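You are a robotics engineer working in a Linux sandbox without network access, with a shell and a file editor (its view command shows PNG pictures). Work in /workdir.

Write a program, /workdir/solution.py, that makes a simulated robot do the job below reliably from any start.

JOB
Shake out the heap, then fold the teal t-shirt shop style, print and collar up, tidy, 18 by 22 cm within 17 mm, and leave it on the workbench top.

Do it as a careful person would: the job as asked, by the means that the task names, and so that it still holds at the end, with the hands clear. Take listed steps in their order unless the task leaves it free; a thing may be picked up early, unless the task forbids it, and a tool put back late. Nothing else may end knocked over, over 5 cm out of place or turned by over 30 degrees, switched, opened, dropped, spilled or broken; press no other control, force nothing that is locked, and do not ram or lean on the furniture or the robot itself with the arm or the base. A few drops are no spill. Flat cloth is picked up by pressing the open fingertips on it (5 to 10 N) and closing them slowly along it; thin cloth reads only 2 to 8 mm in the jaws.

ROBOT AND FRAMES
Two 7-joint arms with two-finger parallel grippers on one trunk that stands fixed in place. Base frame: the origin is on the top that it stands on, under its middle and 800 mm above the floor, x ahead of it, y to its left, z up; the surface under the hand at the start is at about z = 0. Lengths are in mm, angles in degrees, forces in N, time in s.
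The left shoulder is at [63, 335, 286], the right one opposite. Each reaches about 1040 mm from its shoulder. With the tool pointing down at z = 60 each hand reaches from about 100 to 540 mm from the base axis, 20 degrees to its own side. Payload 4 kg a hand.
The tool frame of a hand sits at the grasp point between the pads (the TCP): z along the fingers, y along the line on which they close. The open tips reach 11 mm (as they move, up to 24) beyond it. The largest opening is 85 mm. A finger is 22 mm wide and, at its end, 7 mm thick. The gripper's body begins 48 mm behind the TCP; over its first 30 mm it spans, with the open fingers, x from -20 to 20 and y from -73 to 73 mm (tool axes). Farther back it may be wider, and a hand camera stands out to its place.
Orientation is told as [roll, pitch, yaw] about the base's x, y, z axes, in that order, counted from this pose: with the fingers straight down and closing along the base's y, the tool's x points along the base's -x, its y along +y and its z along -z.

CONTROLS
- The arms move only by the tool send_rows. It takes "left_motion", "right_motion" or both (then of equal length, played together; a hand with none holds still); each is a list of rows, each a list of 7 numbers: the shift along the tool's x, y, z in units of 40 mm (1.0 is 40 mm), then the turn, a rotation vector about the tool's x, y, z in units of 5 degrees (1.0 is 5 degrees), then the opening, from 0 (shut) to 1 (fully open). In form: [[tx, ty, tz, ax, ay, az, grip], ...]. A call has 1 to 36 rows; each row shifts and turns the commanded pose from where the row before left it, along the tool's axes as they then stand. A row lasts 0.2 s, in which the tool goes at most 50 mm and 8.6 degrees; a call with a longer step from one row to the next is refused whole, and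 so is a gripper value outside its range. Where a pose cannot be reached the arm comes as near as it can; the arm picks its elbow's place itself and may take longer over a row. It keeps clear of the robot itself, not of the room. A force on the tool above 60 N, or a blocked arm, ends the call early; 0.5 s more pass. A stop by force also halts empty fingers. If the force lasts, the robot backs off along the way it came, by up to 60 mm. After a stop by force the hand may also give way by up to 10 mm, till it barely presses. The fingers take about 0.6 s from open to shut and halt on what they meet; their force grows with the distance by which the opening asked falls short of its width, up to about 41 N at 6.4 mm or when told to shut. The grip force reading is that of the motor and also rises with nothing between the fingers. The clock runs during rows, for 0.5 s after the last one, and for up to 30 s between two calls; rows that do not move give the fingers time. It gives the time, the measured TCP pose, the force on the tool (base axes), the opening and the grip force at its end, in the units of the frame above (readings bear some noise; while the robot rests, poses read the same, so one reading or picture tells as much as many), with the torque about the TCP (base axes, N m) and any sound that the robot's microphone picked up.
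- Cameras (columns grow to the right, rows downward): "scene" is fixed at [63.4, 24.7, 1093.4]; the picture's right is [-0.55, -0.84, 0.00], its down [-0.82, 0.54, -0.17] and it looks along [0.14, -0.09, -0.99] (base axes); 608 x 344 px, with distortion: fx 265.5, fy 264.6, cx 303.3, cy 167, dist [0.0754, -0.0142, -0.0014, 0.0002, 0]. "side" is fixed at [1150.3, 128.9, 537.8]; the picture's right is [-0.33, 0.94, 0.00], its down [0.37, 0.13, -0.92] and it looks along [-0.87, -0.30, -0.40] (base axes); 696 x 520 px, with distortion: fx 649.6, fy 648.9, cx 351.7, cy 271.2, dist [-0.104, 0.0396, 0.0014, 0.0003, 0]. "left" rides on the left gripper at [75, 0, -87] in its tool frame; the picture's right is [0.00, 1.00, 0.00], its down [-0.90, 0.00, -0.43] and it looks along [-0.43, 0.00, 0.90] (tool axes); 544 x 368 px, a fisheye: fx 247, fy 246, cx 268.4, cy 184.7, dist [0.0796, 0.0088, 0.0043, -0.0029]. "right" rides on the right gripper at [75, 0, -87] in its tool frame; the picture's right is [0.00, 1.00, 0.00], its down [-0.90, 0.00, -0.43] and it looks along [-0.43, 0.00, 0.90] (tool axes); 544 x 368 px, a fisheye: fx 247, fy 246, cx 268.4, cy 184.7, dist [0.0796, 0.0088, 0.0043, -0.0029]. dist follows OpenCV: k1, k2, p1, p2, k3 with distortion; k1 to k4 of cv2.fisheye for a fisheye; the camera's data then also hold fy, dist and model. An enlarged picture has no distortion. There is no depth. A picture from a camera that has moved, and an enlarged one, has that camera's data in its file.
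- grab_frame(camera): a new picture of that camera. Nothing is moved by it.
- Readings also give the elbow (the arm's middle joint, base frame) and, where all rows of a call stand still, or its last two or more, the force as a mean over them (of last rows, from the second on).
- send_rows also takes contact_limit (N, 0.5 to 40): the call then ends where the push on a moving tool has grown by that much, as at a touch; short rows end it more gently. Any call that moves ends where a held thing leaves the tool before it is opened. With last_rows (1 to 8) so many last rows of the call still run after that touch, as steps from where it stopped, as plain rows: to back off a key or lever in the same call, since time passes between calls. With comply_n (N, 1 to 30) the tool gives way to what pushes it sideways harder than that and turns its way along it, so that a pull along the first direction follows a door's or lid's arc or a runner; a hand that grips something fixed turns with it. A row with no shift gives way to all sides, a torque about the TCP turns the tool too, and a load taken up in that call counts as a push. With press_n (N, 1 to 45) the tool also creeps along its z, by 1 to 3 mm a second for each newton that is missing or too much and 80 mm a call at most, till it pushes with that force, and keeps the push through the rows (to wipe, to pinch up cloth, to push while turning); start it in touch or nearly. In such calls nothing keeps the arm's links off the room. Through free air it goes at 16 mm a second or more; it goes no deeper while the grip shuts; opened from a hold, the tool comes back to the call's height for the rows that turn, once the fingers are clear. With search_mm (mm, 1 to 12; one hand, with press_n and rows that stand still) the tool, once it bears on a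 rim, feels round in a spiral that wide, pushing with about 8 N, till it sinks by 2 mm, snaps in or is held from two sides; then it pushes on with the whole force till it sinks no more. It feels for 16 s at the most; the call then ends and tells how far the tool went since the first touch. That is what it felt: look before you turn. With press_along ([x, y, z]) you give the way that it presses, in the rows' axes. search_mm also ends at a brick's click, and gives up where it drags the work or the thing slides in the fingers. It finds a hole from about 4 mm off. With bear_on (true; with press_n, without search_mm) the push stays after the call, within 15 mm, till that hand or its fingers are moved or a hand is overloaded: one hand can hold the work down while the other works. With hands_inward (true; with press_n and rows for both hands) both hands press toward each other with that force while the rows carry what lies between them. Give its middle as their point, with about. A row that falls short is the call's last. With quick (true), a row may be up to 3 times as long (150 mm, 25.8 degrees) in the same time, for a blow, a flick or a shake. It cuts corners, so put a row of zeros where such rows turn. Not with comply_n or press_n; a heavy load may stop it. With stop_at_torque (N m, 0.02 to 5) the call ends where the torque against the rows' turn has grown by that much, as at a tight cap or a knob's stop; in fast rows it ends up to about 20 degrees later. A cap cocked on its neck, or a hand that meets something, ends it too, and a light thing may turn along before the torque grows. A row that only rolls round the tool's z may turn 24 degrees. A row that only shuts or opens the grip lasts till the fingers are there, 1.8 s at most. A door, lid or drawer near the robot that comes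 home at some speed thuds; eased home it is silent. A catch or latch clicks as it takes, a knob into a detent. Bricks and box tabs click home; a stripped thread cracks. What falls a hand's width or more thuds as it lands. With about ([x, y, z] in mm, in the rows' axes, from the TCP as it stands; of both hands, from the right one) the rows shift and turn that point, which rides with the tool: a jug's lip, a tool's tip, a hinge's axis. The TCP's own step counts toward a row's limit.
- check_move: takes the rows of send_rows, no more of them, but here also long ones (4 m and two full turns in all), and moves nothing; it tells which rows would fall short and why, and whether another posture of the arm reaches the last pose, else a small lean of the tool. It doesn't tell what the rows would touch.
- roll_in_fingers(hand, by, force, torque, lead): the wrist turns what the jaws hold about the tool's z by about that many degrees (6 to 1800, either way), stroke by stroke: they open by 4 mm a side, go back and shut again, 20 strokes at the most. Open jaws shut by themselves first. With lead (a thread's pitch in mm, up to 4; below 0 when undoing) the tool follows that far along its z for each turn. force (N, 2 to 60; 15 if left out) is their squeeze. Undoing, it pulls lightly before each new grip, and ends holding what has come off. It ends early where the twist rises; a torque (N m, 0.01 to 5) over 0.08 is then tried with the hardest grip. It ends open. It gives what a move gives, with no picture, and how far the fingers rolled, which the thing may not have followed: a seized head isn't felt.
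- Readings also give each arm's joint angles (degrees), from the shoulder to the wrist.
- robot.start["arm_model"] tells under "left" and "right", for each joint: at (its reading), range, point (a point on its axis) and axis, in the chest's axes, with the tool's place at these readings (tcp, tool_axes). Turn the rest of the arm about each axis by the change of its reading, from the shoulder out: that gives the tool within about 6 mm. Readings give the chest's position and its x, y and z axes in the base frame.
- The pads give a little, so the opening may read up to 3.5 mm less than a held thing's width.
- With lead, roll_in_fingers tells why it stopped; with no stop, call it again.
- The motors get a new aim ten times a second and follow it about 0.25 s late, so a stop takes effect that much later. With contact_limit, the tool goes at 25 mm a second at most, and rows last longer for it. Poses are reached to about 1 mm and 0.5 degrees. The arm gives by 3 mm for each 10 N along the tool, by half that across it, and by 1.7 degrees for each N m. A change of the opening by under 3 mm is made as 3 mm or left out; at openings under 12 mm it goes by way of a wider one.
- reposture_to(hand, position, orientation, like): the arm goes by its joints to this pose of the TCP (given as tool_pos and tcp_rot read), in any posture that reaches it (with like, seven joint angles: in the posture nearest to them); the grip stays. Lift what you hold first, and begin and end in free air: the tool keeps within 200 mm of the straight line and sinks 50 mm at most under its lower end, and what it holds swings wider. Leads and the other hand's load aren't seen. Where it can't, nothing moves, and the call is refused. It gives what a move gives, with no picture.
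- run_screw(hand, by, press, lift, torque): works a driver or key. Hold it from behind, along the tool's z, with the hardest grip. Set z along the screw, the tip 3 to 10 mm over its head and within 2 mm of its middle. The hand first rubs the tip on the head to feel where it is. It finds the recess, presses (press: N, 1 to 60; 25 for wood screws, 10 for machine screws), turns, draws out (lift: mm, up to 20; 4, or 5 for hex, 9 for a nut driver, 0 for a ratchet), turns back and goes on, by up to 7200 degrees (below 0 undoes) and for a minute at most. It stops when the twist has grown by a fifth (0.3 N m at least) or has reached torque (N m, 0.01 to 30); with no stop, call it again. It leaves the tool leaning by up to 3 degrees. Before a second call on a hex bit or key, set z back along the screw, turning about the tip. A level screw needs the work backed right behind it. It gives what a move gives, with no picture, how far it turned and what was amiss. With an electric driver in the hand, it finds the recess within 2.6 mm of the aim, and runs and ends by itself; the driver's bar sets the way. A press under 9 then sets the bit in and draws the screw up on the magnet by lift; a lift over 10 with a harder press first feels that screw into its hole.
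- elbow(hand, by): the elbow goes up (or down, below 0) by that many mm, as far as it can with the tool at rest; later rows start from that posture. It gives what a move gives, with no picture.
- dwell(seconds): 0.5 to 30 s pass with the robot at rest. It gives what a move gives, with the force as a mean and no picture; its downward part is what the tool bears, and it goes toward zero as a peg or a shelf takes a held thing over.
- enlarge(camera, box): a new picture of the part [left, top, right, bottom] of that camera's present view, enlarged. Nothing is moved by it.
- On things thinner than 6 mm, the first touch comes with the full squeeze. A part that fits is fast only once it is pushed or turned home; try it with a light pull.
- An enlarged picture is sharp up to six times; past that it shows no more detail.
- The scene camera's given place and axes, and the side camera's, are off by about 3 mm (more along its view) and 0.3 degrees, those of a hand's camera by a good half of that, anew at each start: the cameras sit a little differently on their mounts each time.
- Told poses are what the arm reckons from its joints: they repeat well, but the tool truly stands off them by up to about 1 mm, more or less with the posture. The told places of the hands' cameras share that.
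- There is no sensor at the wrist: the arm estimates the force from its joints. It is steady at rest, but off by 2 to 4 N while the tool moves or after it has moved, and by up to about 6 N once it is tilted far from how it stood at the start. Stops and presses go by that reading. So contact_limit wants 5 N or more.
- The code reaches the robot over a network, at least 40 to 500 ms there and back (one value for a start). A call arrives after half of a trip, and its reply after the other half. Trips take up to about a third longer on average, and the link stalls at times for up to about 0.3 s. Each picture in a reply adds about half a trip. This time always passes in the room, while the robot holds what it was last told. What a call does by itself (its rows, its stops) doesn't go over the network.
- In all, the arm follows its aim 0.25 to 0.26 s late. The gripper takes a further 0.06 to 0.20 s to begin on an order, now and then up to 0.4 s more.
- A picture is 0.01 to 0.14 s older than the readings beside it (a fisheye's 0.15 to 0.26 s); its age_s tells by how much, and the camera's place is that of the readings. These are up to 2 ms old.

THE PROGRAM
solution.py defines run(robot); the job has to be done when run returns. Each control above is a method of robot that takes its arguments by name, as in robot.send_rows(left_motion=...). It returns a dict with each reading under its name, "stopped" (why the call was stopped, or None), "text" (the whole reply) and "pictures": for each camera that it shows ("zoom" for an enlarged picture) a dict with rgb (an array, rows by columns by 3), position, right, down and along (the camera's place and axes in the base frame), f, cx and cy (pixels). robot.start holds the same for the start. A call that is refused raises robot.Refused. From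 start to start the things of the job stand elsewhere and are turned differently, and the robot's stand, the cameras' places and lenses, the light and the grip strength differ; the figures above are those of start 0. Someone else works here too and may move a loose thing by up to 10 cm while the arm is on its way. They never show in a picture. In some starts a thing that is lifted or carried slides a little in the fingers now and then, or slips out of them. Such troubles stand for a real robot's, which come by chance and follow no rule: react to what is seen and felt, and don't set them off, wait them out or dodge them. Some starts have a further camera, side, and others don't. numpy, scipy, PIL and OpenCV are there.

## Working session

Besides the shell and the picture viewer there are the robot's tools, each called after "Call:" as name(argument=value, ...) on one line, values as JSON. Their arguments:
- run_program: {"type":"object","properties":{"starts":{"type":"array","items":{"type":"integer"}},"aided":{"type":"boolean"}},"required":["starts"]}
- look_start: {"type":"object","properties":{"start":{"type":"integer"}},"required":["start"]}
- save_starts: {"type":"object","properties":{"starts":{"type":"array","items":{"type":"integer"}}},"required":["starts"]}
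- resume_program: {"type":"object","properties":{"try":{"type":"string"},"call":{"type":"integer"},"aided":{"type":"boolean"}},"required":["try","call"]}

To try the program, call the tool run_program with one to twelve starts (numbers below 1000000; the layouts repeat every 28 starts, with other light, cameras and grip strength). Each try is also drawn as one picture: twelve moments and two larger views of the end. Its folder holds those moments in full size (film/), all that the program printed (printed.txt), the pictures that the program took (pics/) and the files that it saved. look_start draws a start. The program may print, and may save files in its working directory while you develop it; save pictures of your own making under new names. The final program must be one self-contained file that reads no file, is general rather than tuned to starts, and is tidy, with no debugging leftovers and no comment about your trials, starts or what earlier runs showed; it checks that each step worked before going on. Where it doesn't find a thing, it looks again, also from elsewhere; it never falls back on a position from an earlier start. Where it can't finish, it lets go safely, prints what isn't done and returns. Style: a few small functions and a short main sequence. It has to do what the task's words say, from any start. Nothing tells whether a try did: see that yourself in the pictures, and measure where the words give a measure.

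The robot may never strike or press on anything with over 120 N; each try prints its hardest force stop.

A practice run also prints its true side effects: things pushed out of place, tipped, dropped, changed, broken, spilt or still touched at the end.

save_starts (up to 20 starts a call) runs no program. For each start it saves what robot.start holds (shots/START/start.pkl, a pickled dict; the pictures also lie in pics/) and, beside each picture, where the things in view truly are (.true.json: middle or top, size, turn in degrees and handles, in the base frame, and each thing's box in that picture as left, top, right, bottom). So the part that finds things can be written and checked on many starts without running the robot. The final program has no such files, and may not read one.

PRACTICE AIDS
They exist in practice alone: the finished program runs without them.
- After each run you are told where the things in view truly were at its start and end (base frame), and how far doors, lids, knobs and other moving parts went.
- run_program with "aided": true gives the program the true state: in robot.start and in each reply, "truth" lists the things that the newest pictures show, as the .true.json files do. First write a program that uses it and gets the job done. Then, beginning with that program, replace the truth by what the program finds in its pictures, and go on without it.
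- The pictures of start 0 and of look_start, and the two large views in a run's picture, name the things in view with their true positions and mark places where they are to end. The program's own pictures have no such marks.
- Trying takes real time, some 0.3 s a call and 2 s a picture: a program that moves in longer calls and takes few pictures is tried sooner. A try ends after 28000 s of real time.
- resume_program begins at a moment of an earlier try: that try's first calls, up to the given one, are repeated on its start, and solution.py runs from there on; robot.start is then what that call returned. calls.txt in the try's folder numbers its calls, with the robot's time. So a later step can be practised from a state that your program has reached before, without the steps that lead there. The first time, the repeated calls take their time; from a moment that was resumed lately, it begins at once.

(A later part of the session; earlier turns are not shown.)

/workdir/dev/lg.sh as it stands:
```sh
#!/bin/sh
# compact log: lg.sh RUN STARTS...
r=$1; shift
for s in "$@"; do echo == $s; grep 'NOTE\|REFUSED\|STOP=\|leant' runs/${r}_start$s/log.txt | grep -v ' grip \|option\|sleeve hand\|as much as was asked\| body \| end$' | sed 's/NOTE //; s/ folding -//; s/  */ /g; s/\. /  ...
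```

Call:
run_program(starts=[65,77,81,62,64,56,67,82,58,73,101,57], aided=true)

```text
start 65: the program ran to its end; ended at 487 s after 151 calls; force stops 0; side effects: none; picture: runs/016_start65/film.png
truly, at the start (base frame, mm): workbench top top [275.0, 190.0, 0.0], turned -90.0 degrees; teal t-shirt middle [47.0, 808.0, 32.0], its own corners (two of the hem, then the upper outer ends) [[-31.0, 793.0, 1.0], [40.0, 810.0, 1.0], [109.0, 716.0, 1.0], [-18.0, 877.0, 1.0]], the middle of its top edge [133.0, 796.0, 5.0], 21% lying open; parts bin middle [432.0, 89.0, 38.0], turned -92.0 degrees; vise handle middle [564.0, 114.0, 47.0], turned to 0.0 degrees (shut 0.0, open 360.0); vise release button middle [516.0, 227.0, 48.0], slid to -0.0 (shut 0.0, open 6.0); long bolt middle [555.0, 324.0, 89.0], turned -90.0 degrees; vise jaw middle [564.0, 296.0, 33.0], slid to 61.6 (shut 0.0, open 97.0); test block middle [563.0, 341.0, 43.0], turned -90.0 degrees; sash bolt middle [673.0, 844.0, 236.0], slid to -0.0 (shut 0.0, open 22.0); short bolt middle [390.0, 892.0, 70.0], turned -82.0 degrees
truly, at the end (base frame, mm): workbench top top [275.0, 190.0, 0.0], turned -90.0 degrees; teal t-shirt middle [244.0, 130.0, 15.0], its own corners (two of the hem, then the upper outer ends) [[193.0, 189.0, 6.0], [267.0, 199.0, 7.0], [311.0, 167.0, 14.0], [183.0, 137.0, 19.0]], the middle of its top edge [220.0, 246.0, 2.0], 28% lying open; long bolt middle [555.0, 324.0, 89.0], turned -90.0 degrees; vise release button middle [516.0, 227.0, 48.0], slid to -0.0 (shut 0.0, open 6.0); test block middle [563.0, 341.0, 43.0], turned -90.0 degrees; vise jaw middle [564.0, 296.0, 33.0], slid to 61.6 (shut 0.0, open 97.0); parts bin middle [432.0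, 89.0, 38.0], turned -92.0 degrees
truly, parts that move: vise handle turns from 0 (shut) to 360 (open) degrees: 0 at the start, 0 to 0 on the way, 0 at the end; vise release button slides from 0 (shut) to 6 (open) mm: -0 at the start, -0 to -0 on the way, -0 at the end; vise jaw slides from 0 (shut) to 97 (open) mm: 61.6 at the start, 61.6 to 61.6 on the way, 61.6 at the end; sash bolt slides from 0 (shut) to 22 (open) mm: -0 at the start, -0 to -0 on the way, -0 at the end; bench scale tare button slides from 0 (shut) to 2 (open) mm: -0 at the start, -0 to -0 on the way, -0 at the end
Folded to 188 by 227 mm.

start 77: the program ran to its end; ended at 762 s after 220 calls; force stops 0; side effects: none; picture: runs/016_start77/film.png
truly, at the start (base frame, mm): workbench top top [275.0, 190.0, 0.0], turned -90.0 degrees; teal t-shirt middle [52.0, 805.0, 32.0], its own corners (two of the hem, then the upper outer ends) [[-27.0, 796.0, 1.0], [45.0, 808.0, 1.0], [107.0, 710.0, 1.0], [-8.0, 879.0, 1.0]], the middle of its top edge [137.0, 787.0, 5.0], 20% lying open; long bolt middle [555.0, 324.0, 89.0], turned -90.0 degrees; parts bin middle [432.0, 89.0, 38.0], turned -92.0 degrees; sash bolt middle [673.0, 844.0, 236.0], slid to -0.0 (shut 0.0, open 22.0); test block middle [563.0, 341.0, 43.0], turned -90.0 degrees; vise handle middle [564.0, 114.0, 47.0], turned to 0.0 degrees (shut 0.0, open 360.0); short bolt middle [390.0, 892.0, 70.0], turned -82.0 degrees; sash lever middle [670.0, 870.0, 117.0], turned to -0.0 degrees (shut 0.0, open 80.0); vise jaw middle [564.0, 296.0, 33.0], slid to 61.6 (shut 0.0, open 97.0); vise release button middle [516.0, 227.0, 48.0], slid to -0.0 (shut 0.0, open 6.0); test block middle [395.0, 910.0, 34.0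], turned -82.0 degrees; test block middle [245.0, 890.0, 34.0], turned -102.0 degrees
truly, at the end (base frame, mm): workbench top top [275.0, 190.0, 0.0], turned -90.0 degrees; teal t-shirt middle [243.0, 558.0, 7.0], its own corners (two of the hem, then the upper outer ends) [[172.0, 309.0, 12.0], [3.0, 535.0, 2.0], [182.0, 818.0, 14.0], [473.0, 452.0, 1.0]], the middle of its top edge [267.0, 594.0, 5.0], 76% lying open
truly, parts that move: sash bolt slides from 0 (shut) to 22 (open) mm: -0 at the start, -0 to -0 on the way, -0 at the end; vise handle turns from 0 (shut) to 360 (open) degrees: 0 at the start, 0 to 0 on the way, 0 at the end; sash lever turns from 0 (shut) to 80 (open) degrees: -0 at the start, -0 to -0 on the way, -0 at the end; vise jaw slides from 0 (shut) to 97 (open) mm: 61.6 at the start, 61.6 to 61.6 on the way, 61.6 at the end; vise release button slides from 0 (shut) to 6 (open) mm: -0 at the start, -0 to -0 on the way, -0 at the end; bench scale tare button slides from 0 (shut) to 2 (open) mm: -0 at the start, -0 to -0 on the way, -0 at the end; silver housing bushing slides from 0 (shut) to 12 (open) mm: 0 at the start, 0 to 0 on the way, 0 at the end
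The folds are not tidy; shaking the shirt out again.
Not done: the shirt could not be laid flat and folded tidily in time

start 81: the program ran to its end; ended at 428 s after 129 calls; force stops 0; side effects: none; picture: runs/016_start81/film.png
truly, at the start (base frame, mm): workbench top top [275.0, 190.0, 0.0], turned -90.0 degrees; teal t-shirt middle [64.0, 812.0, 32.0], its own corners (two of the hem, then the upper outer ends) [[-13.0, 832.0, 1.0], [58.0, 817.0, 1.0], [81.0, 703.0, 1.0], [35.0, 902.0, 1.0]], the middle of its top edge [137.0, 764.0, 5.0], 21% lying open; long bolt middle [555.0, 324.0, 89.0], turned -90.0 degrees; parts bin middle [432.0, 89.0, 38.0], turned -92.0 degrees; test block middle [563.0, 341.0, 43.0], turned -90.0 degrees; vise jaw middle [564.0, 296.0, 33.0], slid to 61.6 (shut 0.0, open 97.0); vise handle middle [564.0, 114.0, 47.0], turned to 0.0 degrees (shut 0.0, open 360.0); vise release button middle [516.0, 227.0, 48.0], slid to -0.0 (shut 0.0, open 6.0); sash bolt middle [673.0, 844.0, 236.0], slid to -0.0 (shut 0.0, open 22.0); sash lever middle [670.0, 870.0, 117.0], turned to -0.0 degrees (shut 0.0, open 80.0); short bolt middle [390.0, 892.0, 70.0], turned -82.0 degrees; test block middle [395.0, 910.0, 34.0], turned -82.0 degrees
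truly, at the end (base frame, mm): workbench top top [275.0, 190.0, 0.0], turned -90.0 degrees; teal t-shirt middle [238.0, 116.0, 17.0], its own corners (two of the hem, then the upper outer ends) [[202.0, 188.0, 7.0], [282.0, 216.0, 2.0], [267.0, 143.0, 22.0], [195.0, 65.0, 9.0]], the middle of its top edge [201.0, 230.0, 5.0], 27% lying open; long bolt middle [555.0, 324.0, 89.0], turned -90.0 degrees; vise release button middle [516.0, 227.0, 48.0], slid to -0.0 (shut 0.0, open 6.0); test block middle [563.0, 341.0, 43.0], turned -90.0 degrees; vise jaw middle [564.0, 296.0, 33.0], slid to 61.6 (shut 0.0, open 97.0); parts bin middle [432.0, 89.0, 38.0], turned -92.0 degrees
truly, parts that move: vise jaw slides from 0 (shut) to 97 (open) mm: 61.6 at the start, 61.6 to 61.6 on the way, 61.6 at the end; vise handle turns from 0 (shut) to 360 (open) degrees: 0 at the start, 0 to 0 on the way, 0 at the end; vise release button slides from 0 (shut) to 6 (open) mm: -0 at the start, -0 to -0 on the way, -0 at the end; sash bolt slides from 0 (shut) to 22 (open) mm: -0 at the start, -0 to -0 on the way, -0 at the end; sash lever turns from 0 (shut) to 80 (open) degrees: -0 at the start, -0 to -0 on the way, -0 at the end; bench scale tare button slides from 0 (shut) to 2 (open) mm: -0 at the start, -0 to -0 on the way, -0 at the end; silver housing bushing slides from 0 (shut) to 12 (open) mm: 0 at the start, 0 to 0 on the way, 0 at the end
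Folded to 185 by 211 mm.

start 62: the program ran to its end; ended at 843 s after 250 calls; force stops 0; side effects: none; picture: runs/016_start62/film.png
truly, at the start (base frame, mm): workbench top top [275.0, 240.0, 0.0], turned -90.0 degrees; teal t-shirt middle [77.0, 850.0, 32.0], its own corners (two of the hem, then the upper outer ends) [[-2.0, 856.0, 1.0], [71.0, 854.0, 1.0], [112.0, 745.0, 1.0], [34.0, 934.0, 1.0]], the middle of its top edge [157.0, 815.0, 5.0], 21% lying open; parts bin middle [432.0, 139.0, 38.0], turned -92.0 degrees; vise handle middle [564.0, 164.0, 47.0], turned to 0.0 degrees (shut 0.0, open 360.0); long bolt middle [555.0, 374.0, 89.0], turned -90.0 degrees; vise release button middle [515.0, 277.0, 48.0], slid to -0.0 (shut 0.0, open 6.0); test block middle [563.0, 391.0, 43.0], turned -90.0 degrees; vise jaw middle [564.0, 346.0, 33.0], slid to 61.6 (shut 0.0, open 97.0); sash bolt middle [673.0, 894.0, 236.0], slid to -0.0 (shut 0.0, open 22.0); short bolt middle [371.0, -330.0, 14.0], turned -139.0 degrees
truly, at the end (base frame, mm): workbench top top [275.0, 240.0, 0.0], turned -90.0 degrees; teal t-shirt middle [265.0, 115.0, 16.0], its own corners (two of the hem, then the upper outer ends) [[217.0, 204.0, 8.0], [333.0, 215.0, 15.0], [310.0, 149.0, 13.0], [216.0, 40.0, 10.0]], the middle of its top edge [241.0, 218.0, 4.0], 25% lying open; long bolt middle [555.0, 374.0, 89.0], turned -90.0 degrees; vise release button middle [515.0, 277.0, 48.0], slid to -0.0 (shut 0.0, open 6.0); test block middle [563.0, 391.0, 43.0], turned -90.0 degrees; vise jaw middle [564.0, 346.0, 33.0], slid to 61.6 (shut 0.0, open 97.0); parts bin middle [432.0, 139.0, 38.0], turned -92.0 degrees
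truly, parts that move: vise handle turns from 0 (shut) to 360 (open) degrees: 0 at the start, 0 to 0 on the way, 0 at the end; vise release button slides from 0 (shut) to 6 (open) mm: -0 at the start, -0 to -0 on the way, -0 at the end; vise jaw slides from 0 (shut) to 97 (open) mm: 61.6 at the start, 61.6 to 61.6 on the way, 61.6 at the end; sash bolt slides from 0 (shut) to 22 (open) mm: -0 at the start, -0 to -0 on the way, -0 at the end; bench scale tare button slides from 0 (shut) to 2 (open) mm: -0 at the start, -0 to -0 on the way, -0 at the end; sash lever turns from 0 (shut) to 80 (open) degrees: -0 at the start, -0 to -0 on the way, -0 at the end
The folds are not tidy; shaking the shirt out again.
Not done: the folds did not come out tidy.

start 64: the program ran to its end; ended at 632 s after 181 calls; force stops 0; side effects: none; picture: runs/016_start64/film.png
truly, at the start (base frame, mm): workbench top top [275.0, 240.0, 0.0], turned -90.0 degrees; teal t-shirt middle [39.0, 843.0, 32.0], its own corners (two of the hem, then the upper outer ends) [[-40.0, 838.0, 1.0], [32.0, 847.0, 1.0], [89.0, 745.0, 1.0], [-17.0, 920.0, 1.0]], the middle of its top edge [123.0, 821.0, 5.0], 20% lying open; long bolt middle [555.0, 374.0, 89.0], turned -90.0 degrees; parts bin middle [432.0, 139.0, 38.0], turned -92.0 degrees; test block middle [563.0, 391.0, 43.0], turned -90.0 degrees; vise handle middle [564.0, 164.0, 47.0], turned to 0.0 degrees (shut 0.0, open 360.0); vise jaw middle [564.0, 346.0, 33.0], slid to 61.6 (shut 0.0, open 97.0); vise release button middle [516.0, 277.0, 48.0], slid to -0.0 (shut 0.0, open 6.0); parts bin middle [364.0, -340.0, 38.0], turned -90.0 degrees; sash bolt middle [673.0, 894.0, 236.0], slid to -0.0 (shut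 0.0, open 22.0); short bolt middle [390.0, 942.0, 70.0], turned -82.0 degrees; dowel pin middle [222.0, -329.0, 31.0], turned -90.0 degrees
truly, at the end (base frame, mm): workbench top top [275.0, 240.0, 0.0], turned -90.0 degrees; teal t-shirt middle [177.0, 106.0, 14.0], its own corners (two of the hem, then the upper outer ends) [[101.0, 169.0, 8.0], [161.0, 161.0, 16.0], [221.0, 124.0, 16.0], [124.0, 119.0, 13.0]], the middle of its top edge [145.0, 223.0, 2.0], 28% lying open
truly, parts that move: vise handle turns from 0 (shut) to 360 (open) degrees: 0 at the start, 0 to 0 on the way, 0 at the end; vise jaw slides from 0 (shut) to 97 (open) mm: 61.6 at the start, 61.6 to 61.6 on the way, 61.6 at the end; vise release button slides from 0 (shut) to 6 (open) mm: -0 at the start, -0 to -0 on the way, -0 at the end; sash bolt slides from 0 (shut) to 22 (open) mm: -0 at the start, -0 to -0 on the way, -0 at the end; bench scale tare button slides from 0 (shut) to 2 (open) mm: -0 at the start, -0 to -0 on the way, -0 at the end; sash lever turns from 0 (shut) to 80 (open) degrees: -0 at the start, -0 to -0 on the way, -0 at the end; silver housing bushing slides from 0 (shut) to 12 (open) mm: 0 at the start, 0 to 0 on the way, 0 at the end; red housing bushing slides from 0 (shut) to 12 (open) mm: 0 at the start, 0 to 0 on the way, 0 at the end
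Starting a fold over: the fingers closed on nothing
Folded to 182 by 224 mm.

start 56: the program ran to its end; ended at 842 s after 262 calls; force stops 0; side effects: none; picture: runs/016_start56/film.png
truly, at the start (base frame, mm): workbench top top [11.0, -46.0, 0.0], turned 135.0 degrees; teal t-shirt middle [549.0, -244.0, 32.0], its own corners (two of the hem, then the upper outer ends) [[594.0, -179.0, 1.0], [555.0, -241.0, 1.0], [440.0, -222.0, 1.0], [643.0, -248.0, 1.0]], the middle of its top edge [479.0, -296.0, 5.0], 21% lying open; short bolt middle [425.0, -623.0, 70.0], turned 143.0 degrees; test block middle [527.0, -520.0, 34.0], turned 123.0 degrees; test block middle [435.0, -640.0, 34.0], turned 143.0 degrees; bench scale tare button middle [646.0, -588.0, 19.0], slid to -0.0 (shut 0.0, open 2.0); bench scale middle [624.0, -688.0, 9.0], turned 135.0 degrees; sash bolt middle [192.0, -790.0, 236.0], slid to -0.0 (shut 0.0, open 22.0); gauge slider middle [419.0, -908.0, 202.0], slid to 0.0 (shut 0.0, open 130.0)
truly, at the end (base frame, mm): workbench top top [11.0, -46.0, 0.0], turned 135.0 degrees; teal t-shirt middle [341.0, -306.0, 14.0], its own corners (two of the hem, then the upper outer ends) [[391.0, -368.0, 13.0], [351.0, -384.0, 8.0], [287.0, -383.0, 8.0], [407.0, -283.0, 10.0]], the middle of its top edge [394.0, -401.0, 2.0], 27% lying open; sash bolt middle [192.0, -790.0, 236.0], slid to -0.0 (shut 0.0, open 22.0); short bolt middle [425.0, -623.0, 70.0], turned 143.0 degrees; sash lever middle [213.0, -806.0, 117.0], turned to -0.0 degrees (shut 0.0, open 80.0)
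truly, parts that move: bench scale tare button slides from 0 (shut) to 2 (open) mm: -0 at the start, -0 to -0 on the way, -0 at the end; sash bolt slides from 0 (shut) to 22 (open) mm: -0 at the start, -0 to -0 on the way, -0 at the end; gauge slider slides from 0 (shut) to 130 (open) mm: 0 at the start, 0 to 0 on the way, 0 at the end; sash lever turns from 0 (shut) to 80 (open) degrees: -0 at the start, -0 to -0 on the way, -0 at the end; vise release button slides from 0 (shut) to 6 (open) mm: -0 at the start, -0 to -0 on the way, -0 at the end; vise jaw slides from 0 (shut) to 97 (open) mm: 61.6 at the start, 61.6 to 61.6 on the way, 61.6 at the end; vise handle turns from 0 (shut) to 360 (open) degrees: 0 at the start, 0 to 0 on the way, 0 at the end
The folds are not tidy; shaking the shirt out again.
Folded to 180 by 223 mm.

start 67: the program ran to its end; ended at 893 s after 281 calls; force stops 0; side effects: none; picture: runs/016_start67/film.png
truly, at the start (base frame, mm): teal t-shirt middle [519.0, -224.0, 32.0], its own corners (two of the hem, then the upper outer ends) [[582.0, -175.0, 1.0], [527.0, -223.0, 1.0], [422.0, -171.0, 1.0], [608.0, -256.0, 1.0]], the middle of its top edge [437.0, -253.0, 5.0], 21% lying open; test block middle [456.0, -449.0, 34.0], turned 123.0 degrees; short bolt middle [355.0, -553.0, 70.0], turned 143.0 degrees; bench scale tare button middle [576.0, -518.0, 19.0], slid to -0.0 (shut 0.0, open 2.0); test block middle [364.0, -569.0, 34.0], turned 143.0 degrees; bench scale middle [554.0, -617.0, 9.0], turned 135.0 degrees
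truly, at the end (base frame, mm): teal t-shirt middle [458.0, -230.0, 14.0], its own corners (two of the hem, then the upper outer ends) [[514.0, -262.0, 13.0], [482.0, -310.0, 9.0], [488.0, -242.0, 12.0], [493.0, -268.0, 16.0]], the middle of its top edge [527.0, -323.0, 2.0], 27% lying open; short bolt middle [355.0, -553.0, 70.0], turned 143.0 degrees; test block middle [456.0, -449.0, 34.0], turned 123.0 degrees; test block middle [364.0, -569.0, 34.0], turned 143.0 degrees
truly, parts that move: bench scale tare button slides from 0 (shut) to 2 (open) mm: -0 at the start, -0 to -0 on the way, -0 at the end; sash bolt slides from 0 (shut) to 22 (open) mm: -0 at the start, -0 to -0 on the way, -0 at the end; gauge slider slides from 0 (shut) to 130 (open) mm: 0 at the start, 0 to 0 on the way, 0 at the end; sash lever turns from 0 (shut) to 80 (open) degrees: -0 at the start, -0 to -0 on the way, -0 at the end; vise release button slides from 0 (shut) to 6 (open) mm: -0 at the start, -0 to -0 on the way, -0 at the end; vise jaw slides from 0 (shut) to 97 (open) mm: 61.6 at the start, 61.6 to 61.6 on the way, 61.6 at the end; vise handle turns from 0 (shut) to 360 (open) degrees: 0 at the start, 0 to 0 on the way, 0 at the end
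Starting a fold over: stopped in row 7 (right hand): the held thing left the tool
The folds are not tidy; shaking the shirt out again.
Folded to 178 by 225 mm.

start 82: the program ran to its end; ended at 742 s after 235 calls; force stops 0; side effects: none; picture: runs/016_start82/film.png
truly, at the start (base frame, mm): workbench top top [-60.0, 25.0, 0.0], turned 135.0 degrees; teal t-shirt middle [531.0, -237.0, 32.0], its own corners (two of the hem, then the upper outer ends) [[591.0, -185.0, 1.0], [538.0, -235.0, 1.0], [431.0, -189.0, 1.0], [621.0, -264.0, 1.0]], the middle of its top edge [450.0, -270.0, 5.0], 20% lying open; test block middle [456.0, -449.0, 34.0], turned 123.0 degrees; short bolt middle [355.0, -553.0, 70.0], turned 143.0 degrees; bench scale tare button middle [576.0, -518.0, 19.0], slid to -0.0 (shut 0.0, open 2.0); test block middle [364.0, -569.0, 34.0], turned 143.0 degrees
truly, at the end (base frame, mm): workbench top top [-60.0, 25.0, 0.0], turned 135.0 degrees; teal t-shirt middle [237.0, -35.0, 17.0], its own corners (two of the hem, then the upper outer ends) [[312.0, 1.0, 5.0], [252.0, -132.0, 2.0], [330.0, -195.0, 10.0], [189.0, 57.0, 4.0]], the middle of its top edge [327.0, -53.0, 2.0], 34% lying open
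truly, parts that move: bench scale tare button slides from 0 (shut) to 2 (open) mm: -0 at the start, -0 to -0 on the way, -0 at the end; sash bolt slides from 0 (shut) to 22 (open) mm: -0 at the start, -0 to -0 on the way, -0 at the end; gauge slider slides from 0 (shut) to 130 (open) mm: 0 at the start, 0 to 0 on the way, 0 at the end; sash lever turns from 0 (shut) to 80 (open) degrees: -0 at the start, -0 to -0 on the way, -0 at the end; vise release button slides from 0 (shut) to 6 (open) mm: -0 at the start, -0 to -0 on the way, -0 at the end; vise jaw slides from 0 (shut) to 97 (open) mm: 61.6 at the start, 61.6 to 61.6 on the way, 61.6 at the end; vise handle turns from 0 (shut) to 360 (open) degrees: 0 at the start, 0 to 0 on the way, 0 at the end
Starting a fold over: a hand fell short of its aim
The folds are not tidy; shaking the shirt out again.
Not done: the shirt could not be laid flat and folded tidily in time

start 58: the program ran to its end; ended at 737 s after 243 calls; force stops 0; side effects: none; picture: runs/016_start58/film.png
truly, at the start (base frame, mm): workbench top top [378.0, 414.0, 0.0], turned 45.0 degrees; teal t-shirt middle [123.0, -67.0, 32.0], its own corners (two of the hem, then the upper outer ends) [[180.0, -122.0, 1.0], [125.0, -74.0, 1.0], [162.0, 36.0, 1.0], [104.0, -160.0, 1.0]], the middle of its top edge [83.0, 10.0, 5.0], 21% lying open; parts bin middle [339.0, 596.0, 38.0], turned 43.0 degrees; vise release button middle [182.0, 557.0, 48.0], slid to -0.0 (shut 0.0, open 6.0); vise handle middle [227.0, 671.0, 47.0], turned to 0.0 degrees (shut 0.0, open 360.0); long bolt middle [86.0, 517.0, 89.0], turned 45.0 degrees; vise jaw middle [99.0, 543.0, 33.0], slid to 61.6 (shut 0.0, open 97.0)
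truly, at the end (base frame, mm): workbench top top [378.0, 414.0, 0.0], turned 45.0 degrees; teal t-shirt middle [276.0, 262.0, 7.0], its own corners (two of the hem, then the upper outer ends) [[303.0, 14.0, 3.0], [525.0, 226.0, 3.0], [406.0, 480.0, 17.0], [70.0, 133.0, 19.0]], the middle of its top edge [203.0, 345.0, 2.0], 71% lying open
truly, parts that move: vise release button slides from 0 (shut) to 6 (open) mm: -0 at the start, -0 to -0 on the way, -0 at the end; vise handle turns from 0 (shut) to 360 (open) degrees: 0 at the start, 0 to 0 on the way, 0 at the end; vise jaw slides from 0 (shut) to 97 (open) mm: 61.6 at the start, 61.6 to 61.6 on the way, 61.6 at the end; bench scale tare button slides from 0 (shut) to 2 (open) mm: -0 at the start, -0 to -0 on the way, -0 at the end; sash bolt slides from 0 (shut) to 22 (open) mm: -0 at the start, -0 to -0 on the way, -0 at the end; sash lever turns from 0 (shut) to 80 (open) degrees: -0 at the start, -0 to -0 on the way, -0 at the end
Starting a fold over: a hand fell short of its aim
Starting a fold over: a hand fell short of its aim
Starting a fold over: a hand fell short of its aim
The folds are not tidy; shaking the shirt out again.
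Not done: the shirt could not be laid flat and folded tidily in time

start 73: the program ran to its end; ended at 729 s after 190 calls; force stops 0; side effects: none; picture: runs/016_start73/film.png
truly, at the start (base frame, mm): workbench top top [225.0, 240.0, 0.0], turned -90.0 degrees; teal t-shirt middle [46.0, 836.0, 32.0], its own corners (two of the hem, then the upper outer ends) [[-34.0, 836.0, 1.0], [39.0, 840.0, 1.0], [90.0, 735.0, 1.0], [-5.0, 916.0, 1.0]], the middle of its top edge [128.0, 809.0, 5.0], 21% lying open; parts bin middle [382.0, 139.0, 38.0], turned -92.0 degrees; long bolt middle [505.0, 374.0, 89.0], turned -90.0 degrees; vise handle middle [514.0, 164.0, 47.0], turned to 0.0 degrees (shut 0.0, open 360.0); test block middle [513.0, 391.0, 43.0], turned -90.0 degrees; vise release button middle [466.0, 277.0, 48.0], slid to -0.0 (shut 0.0, open 6.0); vise jaw middle [514.0, 346.0, 33.0], slid to 61.6 (shut 0.0, open 97.0); parts bin middle [314.0, -340.0, 38.0], turned -90.0 degrees; short bolt middle [344.0, -347.0, 8.0], turned 131.0 degrees; medium bolt middle [364.0, -352.0, 8.0], turned -179.0 degrees
truly, at the end (base frame, mm): workbench top top [225.0, 240.0, 0.0], turned -90.0 degrees; teal t-shirt middle [237.0, 537.0, 15.0], its own corners (two of the hem, then the upper outer ends) [[129.0, 681.0, 2.0], [288.0, 574.0, 1.0], [350.0, 306.0, 5.0], [126.0, 708.0, 28.0]], the middle of its top edge [307.0, 545.0, 13.0], 36% lying open; long bolt middle [505.0, 374.0, 89.0], turned -90.0 degrees; vise release button middle [466.0, 277.0, 48.0], slid to -0.0 (shut 0.0, open 6.0)
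truly, parts that move: vise handle turns from 0 (shut) to 360 (open) degrees: 0 at the start, 0 to 0 on the way, 0 at the end; vise release button slides from 0 (shut) to 6 (open) mm: -0 at the start, -0 to -0 on the way, -0 at the end; vise jaw slides from 0 (shut) to 97 (open) mm: 61.6 at the start, 61.6 to 61.6 on the way, 61.6 at the end; bench scale tare button slides from 0 (shut) to 2 (open) mm: -0 at the start, -0 to -0 on the way, -0 at the end; sash bolt slides from 0 (shut) to 22 (open) mm: -0 at the start, -0 to -0 on the way, -0 at the end
Not done: the shirt could not be laid flat and folded tidily in time

start 101: the program ran to its end; ended at 559 s after 162 calls; force stops 0; side effects: none; picture: runs/016_start101/film.png
truly, at the start (base frame, mm): workbench top top [225.0, 240.0, 0.0], turned -90.0 degrees; teal t-shirt middle [45.0, 836.0, 32.0], its own corners (two of the hem, then the upper outer ends) [[-34.0, 836.0, 1.0], [39.0, 840.0, 1.0], [90.0, 735.0, 1.0], [-5.0, 916.0, 1.0]], the middle of its top edge [128.0, 809.0, 5.0], 21% lying open; parts bin middle [382.0, 139.0, 38.0], turned -92.0 degrees; vise handle middle [514.0, 164.0, 47.0], turned to 0.0 degrees (shut 0.0, open 360.0); long bolt middle [505.0, 374.0, 89.0], turned -90.0 degrees; vise release button middle [465.0, 277.0, 48.0], slid to -0.0 (shut 0.0, open 6.0); test block middle [513.0, 391.0, 43.0], turned -90.0 degrees; vise jaw middle [514.0, 346.0, 33.0], slid to 61.6 (shut 0.0, open 97.0); sash bolt middle [623.0, 894.0, 236.0], slid to -0.0 (shut 0.0, open 22.0); parts bin middle [314.0, -340.0, 38.0], turned -90.0 degrees; medium bolt middle [302.0, -326.0, 8.0], turned -8.0 degrees
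truly, at the end (base frame, mm): workbench top top [225.0, 240.0, 0.0], turned -90.0 degrees; teal t-shirt middle [195.0, 145.0, 14.0], its own corners (two of the hem, then the upper outer ends) [[144.0, 209.0, 15.0], [197.0, 229.0, 9.0], [250.0, 173.0, 9.0], [144.0, 159.0, 19.0]], the middle of its top edge [158.0, 247.0, 2.0], 26% lying open; long bolt middle [505.0, 374.0, 89.0], turned -90.0 degrees; vise release button middle [465.0, 277.0, 48.0], slid to -0.0 (shut 0.0, open 6.0); test block middle [513.0, 391.0, 43.0], turned -90.0 degrees; vise jaw middle [514.0, 346.0, 33.0], slid to 61.6 (shut 0.0, open 97.0); parts bin middle [382.0, 139.0, 38.0], turned -92.0 degrees; vise handle middle [514.0, 164.0, 47.0], turned to 0.0 degrees (shut 0.0, open 360.0)
truly, parts that move: vise handle turns from 0 (shut) to 360 (open) degrees: 0 at the start, 0 to 0 on the way, 0 at the end; vise release button slides from 0 (shut) to 6 (open) mm: -0 at the start, -0 to -0 on the way, -0 at the end; vise jaw slides from 0 (shut) to 97 (open) mm: 61.6 at the start, 61.6 to 61.6 on the way, 61.6 at the end; sash bolt slides from 0 (shut) to 22 (open) mm: -0 at the start, -0 to -0 on the way, -0 at the end; bench scale tare button slides from 0 (shut) to 2 (open) mm: -0 at the start, -0 to -0 on the way, -0 at the end; silver housing bushing slides from 0 (shut) to 12 (open) mm: 0 at the start, 0 to 0 on the way, 0 at the end
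Folded to 185 by 218 mm.

start 57: the program ran to its end; ended at 401 s after 104 calls; force stops 0; side effects: none; picture: runs/016_start57/film.png
truly, at the start (base frame, mm): workbench top top [-25.0, -40.0, 0.0], turned 90.0 degrees; teal t-shirt middle [169.0, -573.0, 32.0], its own corners (two of the hem, then the upper outer ends) [[248.0, -580.0, 1.0], [175.0, -577.0, 1.0], [135.0, -468.0, 1.0], [212.0, -657.0, 1.0]], the middle of its top edge [89.0, -538.0, 5.0], 21% lying open
truly, at the end (base frame, mm): workbench top top [-25.0, -40.0, 0.0], turned 90.0 degrees; teal t-shirt middle [230.0, -491.0, 14.0], its own corners (two of the hem, then the upper outer ends) [[215.0, -427.0, 31.0], [215.0, -371.0, 2.0], [195.0, -325.0, 1.0], [302.0, -719.0, 9.0]], the middle of its top edge [307.0, -463.0, 26.0], 38% lying open
truly, parts that move: bench scale tare button slides from 0 (shut) to 2 (open) mm: -0 at the start, -0 to -0 on the way, -0 at the end; vise release button slides from 0 (shut) to 6 (open) mm: -0 at the start, -0 to -0 on the way, -0 at the end; vise jaw slides from 0 (shut) to 97 (open) mm: 61.6 at the start, 61.6 to 61.6 on the way, 61.6 at the end
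Not done: both hands reach no place with room to spread the shirt
```

```bash
cd /workdir; sh dev/lg.sh 016 56 67 82 58 | grep -v "TRUTH" | cut -c1-130
```

```text
== 56
#12 t=27.4 area 26772 share 0.19 print 8 []
#27 t=92.3 area 39472 share 0.30 print 0 ['tip']
#27 t=92.3 chosen [ 200 -336 112] costs [77, 80, 332, 352]
#46 t=146.8 area 100760 share 0.56 print 0 ['ends']
#46 t=146.8 chosen [224 0 22] costs [122]
#66 t=199.7 fold cost 52 own 0 via [[[165, -108], [165, -108], [22, -108]], [[128, -390], [128, -390], [45, -390]]]
#66 t=199.7 area 136688 share 0.78 print 0 ready
#66 t=199.7 fold cost 52 own 0 via [[[165, -108], [165, -108], [22, -108]], [[128, -390], [128, -390], [45, -390]]]
#80 t=253.7 rect [290 436] made 1 bounds [[-196.0, -422.0], [94.0, 14.0]] fill 0.83 print 0 frame [227 5 21] tidy True
#80 t=253.7 fold cost 48 own 15 via [[[-169, -119], [-169, -119], [-18, -119]], [[-126, -389], [-126, -389], [-34, -389]]]
#95 t=302.0 rect [183 437] made 2 bounds [[-92.0, -424.0], [92.0, 13.0]] fill 0.93 print 0 frame [228 5 22] tidy True
#95 t=302.0 fold cost 30 own 35 via [[[-67, -32], [-67, -32], [-67, -415]], [[69, -35], [69, -35], [69, -412]]]
#110 t=347.1 rect [182 220] made 3 bounds [[-91.0, -207.0], [91.0, 13.0]] fill 0.91 print 6360 frame [ 316 -215 22] tidy False
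#110 t=347.1 fold cost 3479 own 985 via [[[-73, -173], [-73, -173], [-73, 232]], [[71, -168], [71, -168], [71, 227]]]
REFUSED reposture_to right [ 459 -363 173] it found no way there; nothing moved
#127 t=401.7 rect [222 350] made 2 bounds [[-111.0, -337.0], [111.0, 13.0]] fill 0.79 print 0 frame [242 11 13] tidy False
#127 t=401.7 area 61128 share 0.33 print 0 []
#142 t=456.9 area 43632 share 0.31 print 680 ['tip']
#142 t=456.9 chosen [ 200 -336 120] costs [70, 83, 499, 538]
#161 t=522.8 area 72804 share 0.33 print 600 ['ends']
#178 t=576.6 area 49232 share 0.26 print 5700 ['tip']
#178 t=576.6 chosen [ 200 -336 120] costs [68, 81]
#197 t=638.5 area 96848 share 0.59 print 0 ['ends']
#197 t=638.5 chosen [224 0 22] costs [123]
#217 t=693.5 fold cost 57 own 22 via [[[-165, -113], [-165, -113], [-22, -113]], [[-128, -390], [-128, -390], [-45, -390]]]
#217 t=693.5 area 136024 share 0.79 print 0 ready
#217 t=693.5 fold cost 57 own 22 via [[[-165, -113], [-165, -113], [-22, -113]], [[-128, -390], [-128, -390], [-45, -390]]]
#232 t=749.7 rect [294 433] made 1 bounds [[-95.0, -422.0], [199.0, 12.0]] fill 0.84 print 0 frame [203 -2 25] tidy True
#232 t=749.7 fold cost 33 own 0 via [[[170, -114], [170, -114], [12, -114]], [[128, -390], [128, -390], [36, -390]]]
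#246 t=796.6 rect [179 432] made 2 bounds [[-89.0, -419.0], [89.0, 13.0]] fill 0.94 print 0 frame [200 -7 25] tidy True
#246 t=796.6 fold cost 30 own 36 via [[[-70, -32], [-70, -32], [-70, -415]], [[70, -31], [70, -31], [70, -416]]]
#261 t=841.1 rect [180 223] made 3 bounds [[-90.0, -210.0], [90.0, 13.0]] fill 0.92 print 6968 frame [ 304 -222 27] tidy True
== 67
#12 t=17.6 area 26708 share 0.19 print 4 []
#27 t=83.3 area 44092 share 0.28 print 1572 ['tip']
#27 t=83.3 chosen [464 -96 -52] costs [359, 399, 117, 153]
#47 t=143.4 area 92592 share 0.46 print 0 ['ends']
#47 t=143.4 chosen [ 440 -312 -135] costs [438]
#67 t=206.9 fold cost 150 own 37 via [[[-130, -389], [-225, -389], [-123, -389]], [[-187, -103], [-282, -103], [-80, -103]]]
#67 t=206.9 area 138376 share 0.81 print 4 ready
#67 t=206.9 fold cost 150 own 37 via [[[-130, -389], [-225, -389], [-123, -389]], [[-187, -103], [-282, -103], [-80, -103]]]
#81 t=263.1 rect [306 432] made 1 bounds [[-91.0, -422.0], [214.0, 11.0]] fill 0.81 print 0 frame [ 482 -257 223] tidy True
#81 t=263.1 fold cost 87 own 14 via [[[124, -366], [124, -366], [46, -366]], [[186, -108], [186, -108], [-7, -108]]]
#95 t=313.6 rect [170 431] made 2 bounds [[-85.0, -418.0], [85.0, 13.0]] fill 0.96 print 0 frame [ 485 -251 223] tidy True
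#95 t=313.6 fold cost 49 own 49 via [[[65, -28], [65, -28], [65, -419]], [[-63, -30], [-63, -30], [-63, -417]]]
#110 t=359.9 rect [184 225] made 3 bounds [[-92.0, -212.0], [92.0, 13.0]] fill 0.92 print 6792 frame [315 -76 225] tidy False
#110 t=359.9 fold cost 85 own 84 via [[[-61, -164], [-61, -164], [-61, 223]], [[67, -174], [67, -174], [67, 233]]]
#120 send_rows t=395.5 real=1854 left_motion=9 right_motion=9 STOP=stopped in row 7 (right hand): the held thing left the tool; th
#128 t=413.9 rect [176 379] made 2 bounds [[-88.0, -366.0], [88.0, 13.0]] fill 0.89 print 0 frame [ 490 -237 224] tidy False
#128 t=413.9 area 59500 share 0.31 print 0 []
#143 t=465.9 area 62312 share 0.33 print 1520 ['tip']
#143 t=465.9 chosen [464 -96 -52] costs [326, 381, 116, 129]
#163 t=524.3 area 69936 share 0.37 print 4292 ['ends']
#178 t=578.5 area 58824 share 0.36 print 1304 ['tip']
#178 t=578.5 chosen [464 -96 -52] costs [365, 408, 117, 153]
#198 t=638.5 area 77528 share 0.42 print 0 ['ends']
#198 t=638.5 chosen [ 176 -288 128] costs [175, 197]
#217 t=694.7 area 104060 share 0.62 print 0 ['cuffs']
#217 t=694.7 chosen [176 0 38] costs [257]
#237 t=748.5 fold cost 161 own 33 via [[[178, -103], [273, -103], [89, -103]], [[122, -392], [217, -392], [131, -392]]]
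#237 t=748.5 area 135776 share 0.81 print 0 ready
#237 t=748.5 fold cost 161 own 33 via [[[178, -103], [273, -103], [89, -103]], [[122, -392], [217, -392], [131, -392]]]
#251 t=804.4 rect [330 431] made 1 bounds [[-238.0, -422.0], [91.0, 9.0]] fill 0.74 print 0 frame [244 40 38] tidy True
#251 t=804.4 fold cost 80 own 20 via [[[-212, -111], [-212, -111], [30, -111]], [[-125, -387], [-125, -387], [-53, -387]]]
#266 t=850.6 rect [179 432] made 2 bounds [[-90.0, -419.0], [90.0, 13.0]] fill 0.93 print 0 frame [247 35 39] tidy True
#266 t=850.6 fold cost 56 own 56 via [[[70, -30], [70, -30], [70, -417]], [[-67, -33], [-67, -33], [-67, -414]]]
#281 t=892.5 rect [178 225] made 3 bounds [[-89.0, -212.0], [89.0, 13.0]] fill 0.93 print 7248 frame [ 401 -160 40] tidy True
== 82
#12 t=17.9 area 26832 share 0.19 print 12 []
#27 t=80.6 area 52856 share 0.32 print 0 ['tip']
#27 t=80.6 chosen [464 -96 -52] costs [391, 429, 118, 154]
#47 t=137.8 area 95312 share 0.58 print 5908 ['ends']
#47 t=137.8 chosen [440 -48 -45] costs [155, 180]
#67 t=204.6 area 97796 share 0.58 print 0 ['cuffs']
#67 t=204.6 chosen [ 446 -306 -135] costs [477]
#86 t=266.2 fold cost 117 own 31 via [[[-125, -399], [-220, -399], [-128, -399]], [[-161, -91], [-256, -91], [-106, -91]]]
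#86 t=266.2 area 134976 share 0.79 print 0 ready
#86 t=266.2 fold cost 117 own 31 via [[[-125, -399], [-220, -399], [-128, -399]], [[-161, -91], [-256, -91], [-106, -91]]]
#100 t=319.2 rect [328 438] made 1 bounds [[-95.0, -423.0], [233.0, 15.0]] fill 0.75 print 0 frame [ 512 -240 226] tidy True
#100 t=319.2 fold cost 66 own 23 via [[[124, -397], [124, -397], [34, -397]], [[207, -110], [207, -110], [-9, -110]]]
#114 t=367.8 rect [176 435] made 2 bounds [[-88.0, -422.0], [88.0, 13.0]] fill 0.93 print 0 frame [ 507 -244 224] tidy True
#114 t=367.8 fold cost 38 own 39 via [[[-62, -26], [-62, -26], [-62, -421]], [[62, -33], [62, -33], [62, -414]]]
#134 t=439.4 rect [180 211] made 3 bounds [[-90.0, -198.0], [90.0, 13.0]] fill 0.93 print 7332 frame [336 -67 223] tidy False
#134 t=439.4 fold cost 40 own 40 via [[[-57, -164], [-57, -164], [-57, 223]], [[70, -163], [70, -163], [70, 222]]]
#152 t=493.5 rect [182 423] made 2 bounds [[-91.0, -410.0], [91.0, 13.0]] fill 0.87 print 0 frame [ 513 -259 221] tidy True
#152 t=493.5 fold cost 47 own 48 via [[[-57, -36], [-57, -36], [-57, -411]], [[54, -24], [54, -24], [54, -423]]]
#172 t=556.8 rect [187 237] made 3 bounds [[-94.0, -224.0], [94.0, 13.0]] fill 0.84 print 5524 frame [349 -76 222] tidy False
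#172 t=556.8 fold cost 46 own 46 via [[[-52, -181], [-52, -181], [-52, 240]], [[63, -174], [63, -174], [63, 233]]]
#192 t=613.4 rect [185 417] made 2 bounds [[-93.0, -404.0], [93.0, 13.0]] fill 0.85 print 0 frame [ 516 -290 217] tidy True
#192 t=613.4 fold cost 102 own 101 via [[[57, -48], [57, -48], [57, -399]], [[-60, -26], [-60, -26], [-60, -421]]]
#203 t=639.6 rect [183 419] made 2 bounds [[-92.0, -406.0], [92.0, 13.0]] fill 0.87 print 0 frame [ 520 -293 218] tidy True
#203 t=639.6 fold cost 557 own 230 via [[[57, -44], [57, -44], [57, -403]], [[-58, -29], [-58, -29], [-58, -418]]]
#218 t=680.8 rect [188 232] made 3 bounds [[-94.0, -219.0], [94.0, 13.0]] fill 0.84 print 5528 frame [380 -96 222] tidy False
#218 t=680.8 area 36684 share 0.22 print 5528 []
#233 t=737.6 area 47544 share 0.26 print 3780 ['tip']
== 58
#12 t=22.6 area 27776 share 0.19 print 0 []
#31 t=95.5 area 41408 share 0.31 print 0 ['tip']
#31 t=95.5 chosen [224 312 45] costs [95, 110, 428, 479]
#51 t=149.7 area 97640 share 0.55 print 0 ['ends']
#51 t=149.7 chosen [193 4 150] costs [147]
#70 t=204.8 fold cost 70 own 17 via [[[129, -400], [129, -400], [44, -400]], [[155, -93], [155, -93], [32, -93]]]
#70 t=204.8 area 133320 share 0.78 print 0 ready
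#70 t=204.8 fold cost 70 own 17 via [[[129, -400], [129, -400], [44, -400]], [[155, -93], [155, -93], [32, -93]]]
#85 t=259.0 rect [290 431] made 1 bounds [[-187.0, -419.0], [103.0, 12.0]] fill 0.85 print 0 frame [197 9 150] tidy True
#85 t=259.0 fold cost 36 own 0 via [[[-127, -393], [-127, -393], [-39, -393]], [[-161, -110], [-161, -110], [2, -110]]]
#99 t=305.4 rect [172 437] made 2 bounds [[-86.0, -424.0], [86.0, 13.0]] fill 0.94 print 0 frame [182 19 148] tidy True
#99 t=305.4 fold cost 36 own 40 via [[[-65, -23], [-65, -23], [-65, -424]], [[69, -36], [69, -36], [69, -411]]]
#114 t=349.5 rect [183 209] made 3 bounds [[-91.0, -196.0], [91.0, 13.0]] fill 0.86 print 5852 frame [319 223 148] tidy False
#114 t=349.5 fold cost 2878 own 867 via [[[-66, -162], [-66, -162], [-66, 221]], [[66, -161], [66, -161], [66, 220]]]
#125 t=379.2 rect [183 209] made 3 bounds [[-92.0, -196.0], [92.0, 13.0]] fill 0.87 print 6024 frame [320 224 149] tidy False
#125 t=379.2 fold cost 3358 own 893 via [[[-65, -163], [-65, -163], [-65, 222]], [[67, -161], [67, -161], [67, 220]]]
#136 t=412.3 rect [183 208] made 3 bounds [[-91.0, -195.0], [91.0, 13.0]] fill 0.87 print 6008 frame [320 225 149] tidy False
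#136 t=412.3 fold cost 3756 own 902 via [[[-67, -161], [-67, -161], [-67, 220]], [[65, -161], [65, -161], [65, 220]]]
#147 t=443.9 rect [183 207] made 3 bounds [[-92.0, -194.0], [92.0, 13.0]] fill 0.87 print 6016 frame [320 225 149] tidy False
#147 t=443.9 fold cost 4040 own 890 via [[[-65, -162], [-65, -162], [-65, 221]], [[64, -160], [64, -160], [64, 219]]]
REFUSED reposture_to right [369 396 171] it found no way there; nothing moved
#167 t=499.0 rect [201 404] made 2 bounds [[-101.0, -391.0], [101.0, 13.0]] fill 0.81 print 0 frame [183 2 147] tidy False
#167 t=499.0 area 65568 share 0.31 print 0 []
#184 t=557.8 area 39444 share 0.29 print 1512 ['tip']
#184 t=557.8 chosen [200 288 45] costs [94, 126, 377, 369]
#204 t=615.8 area 69488 share 0.35 print 28 ['ends']
#220 t=676.0 area 64564 share 0.34 print 0 ['tip']
#220 t=676.0 chosen [224 312 45] costs [98, 110, 356, 413]
#240 t=731.1 area 99472 share 0.59 print 1644 ['ends']
```

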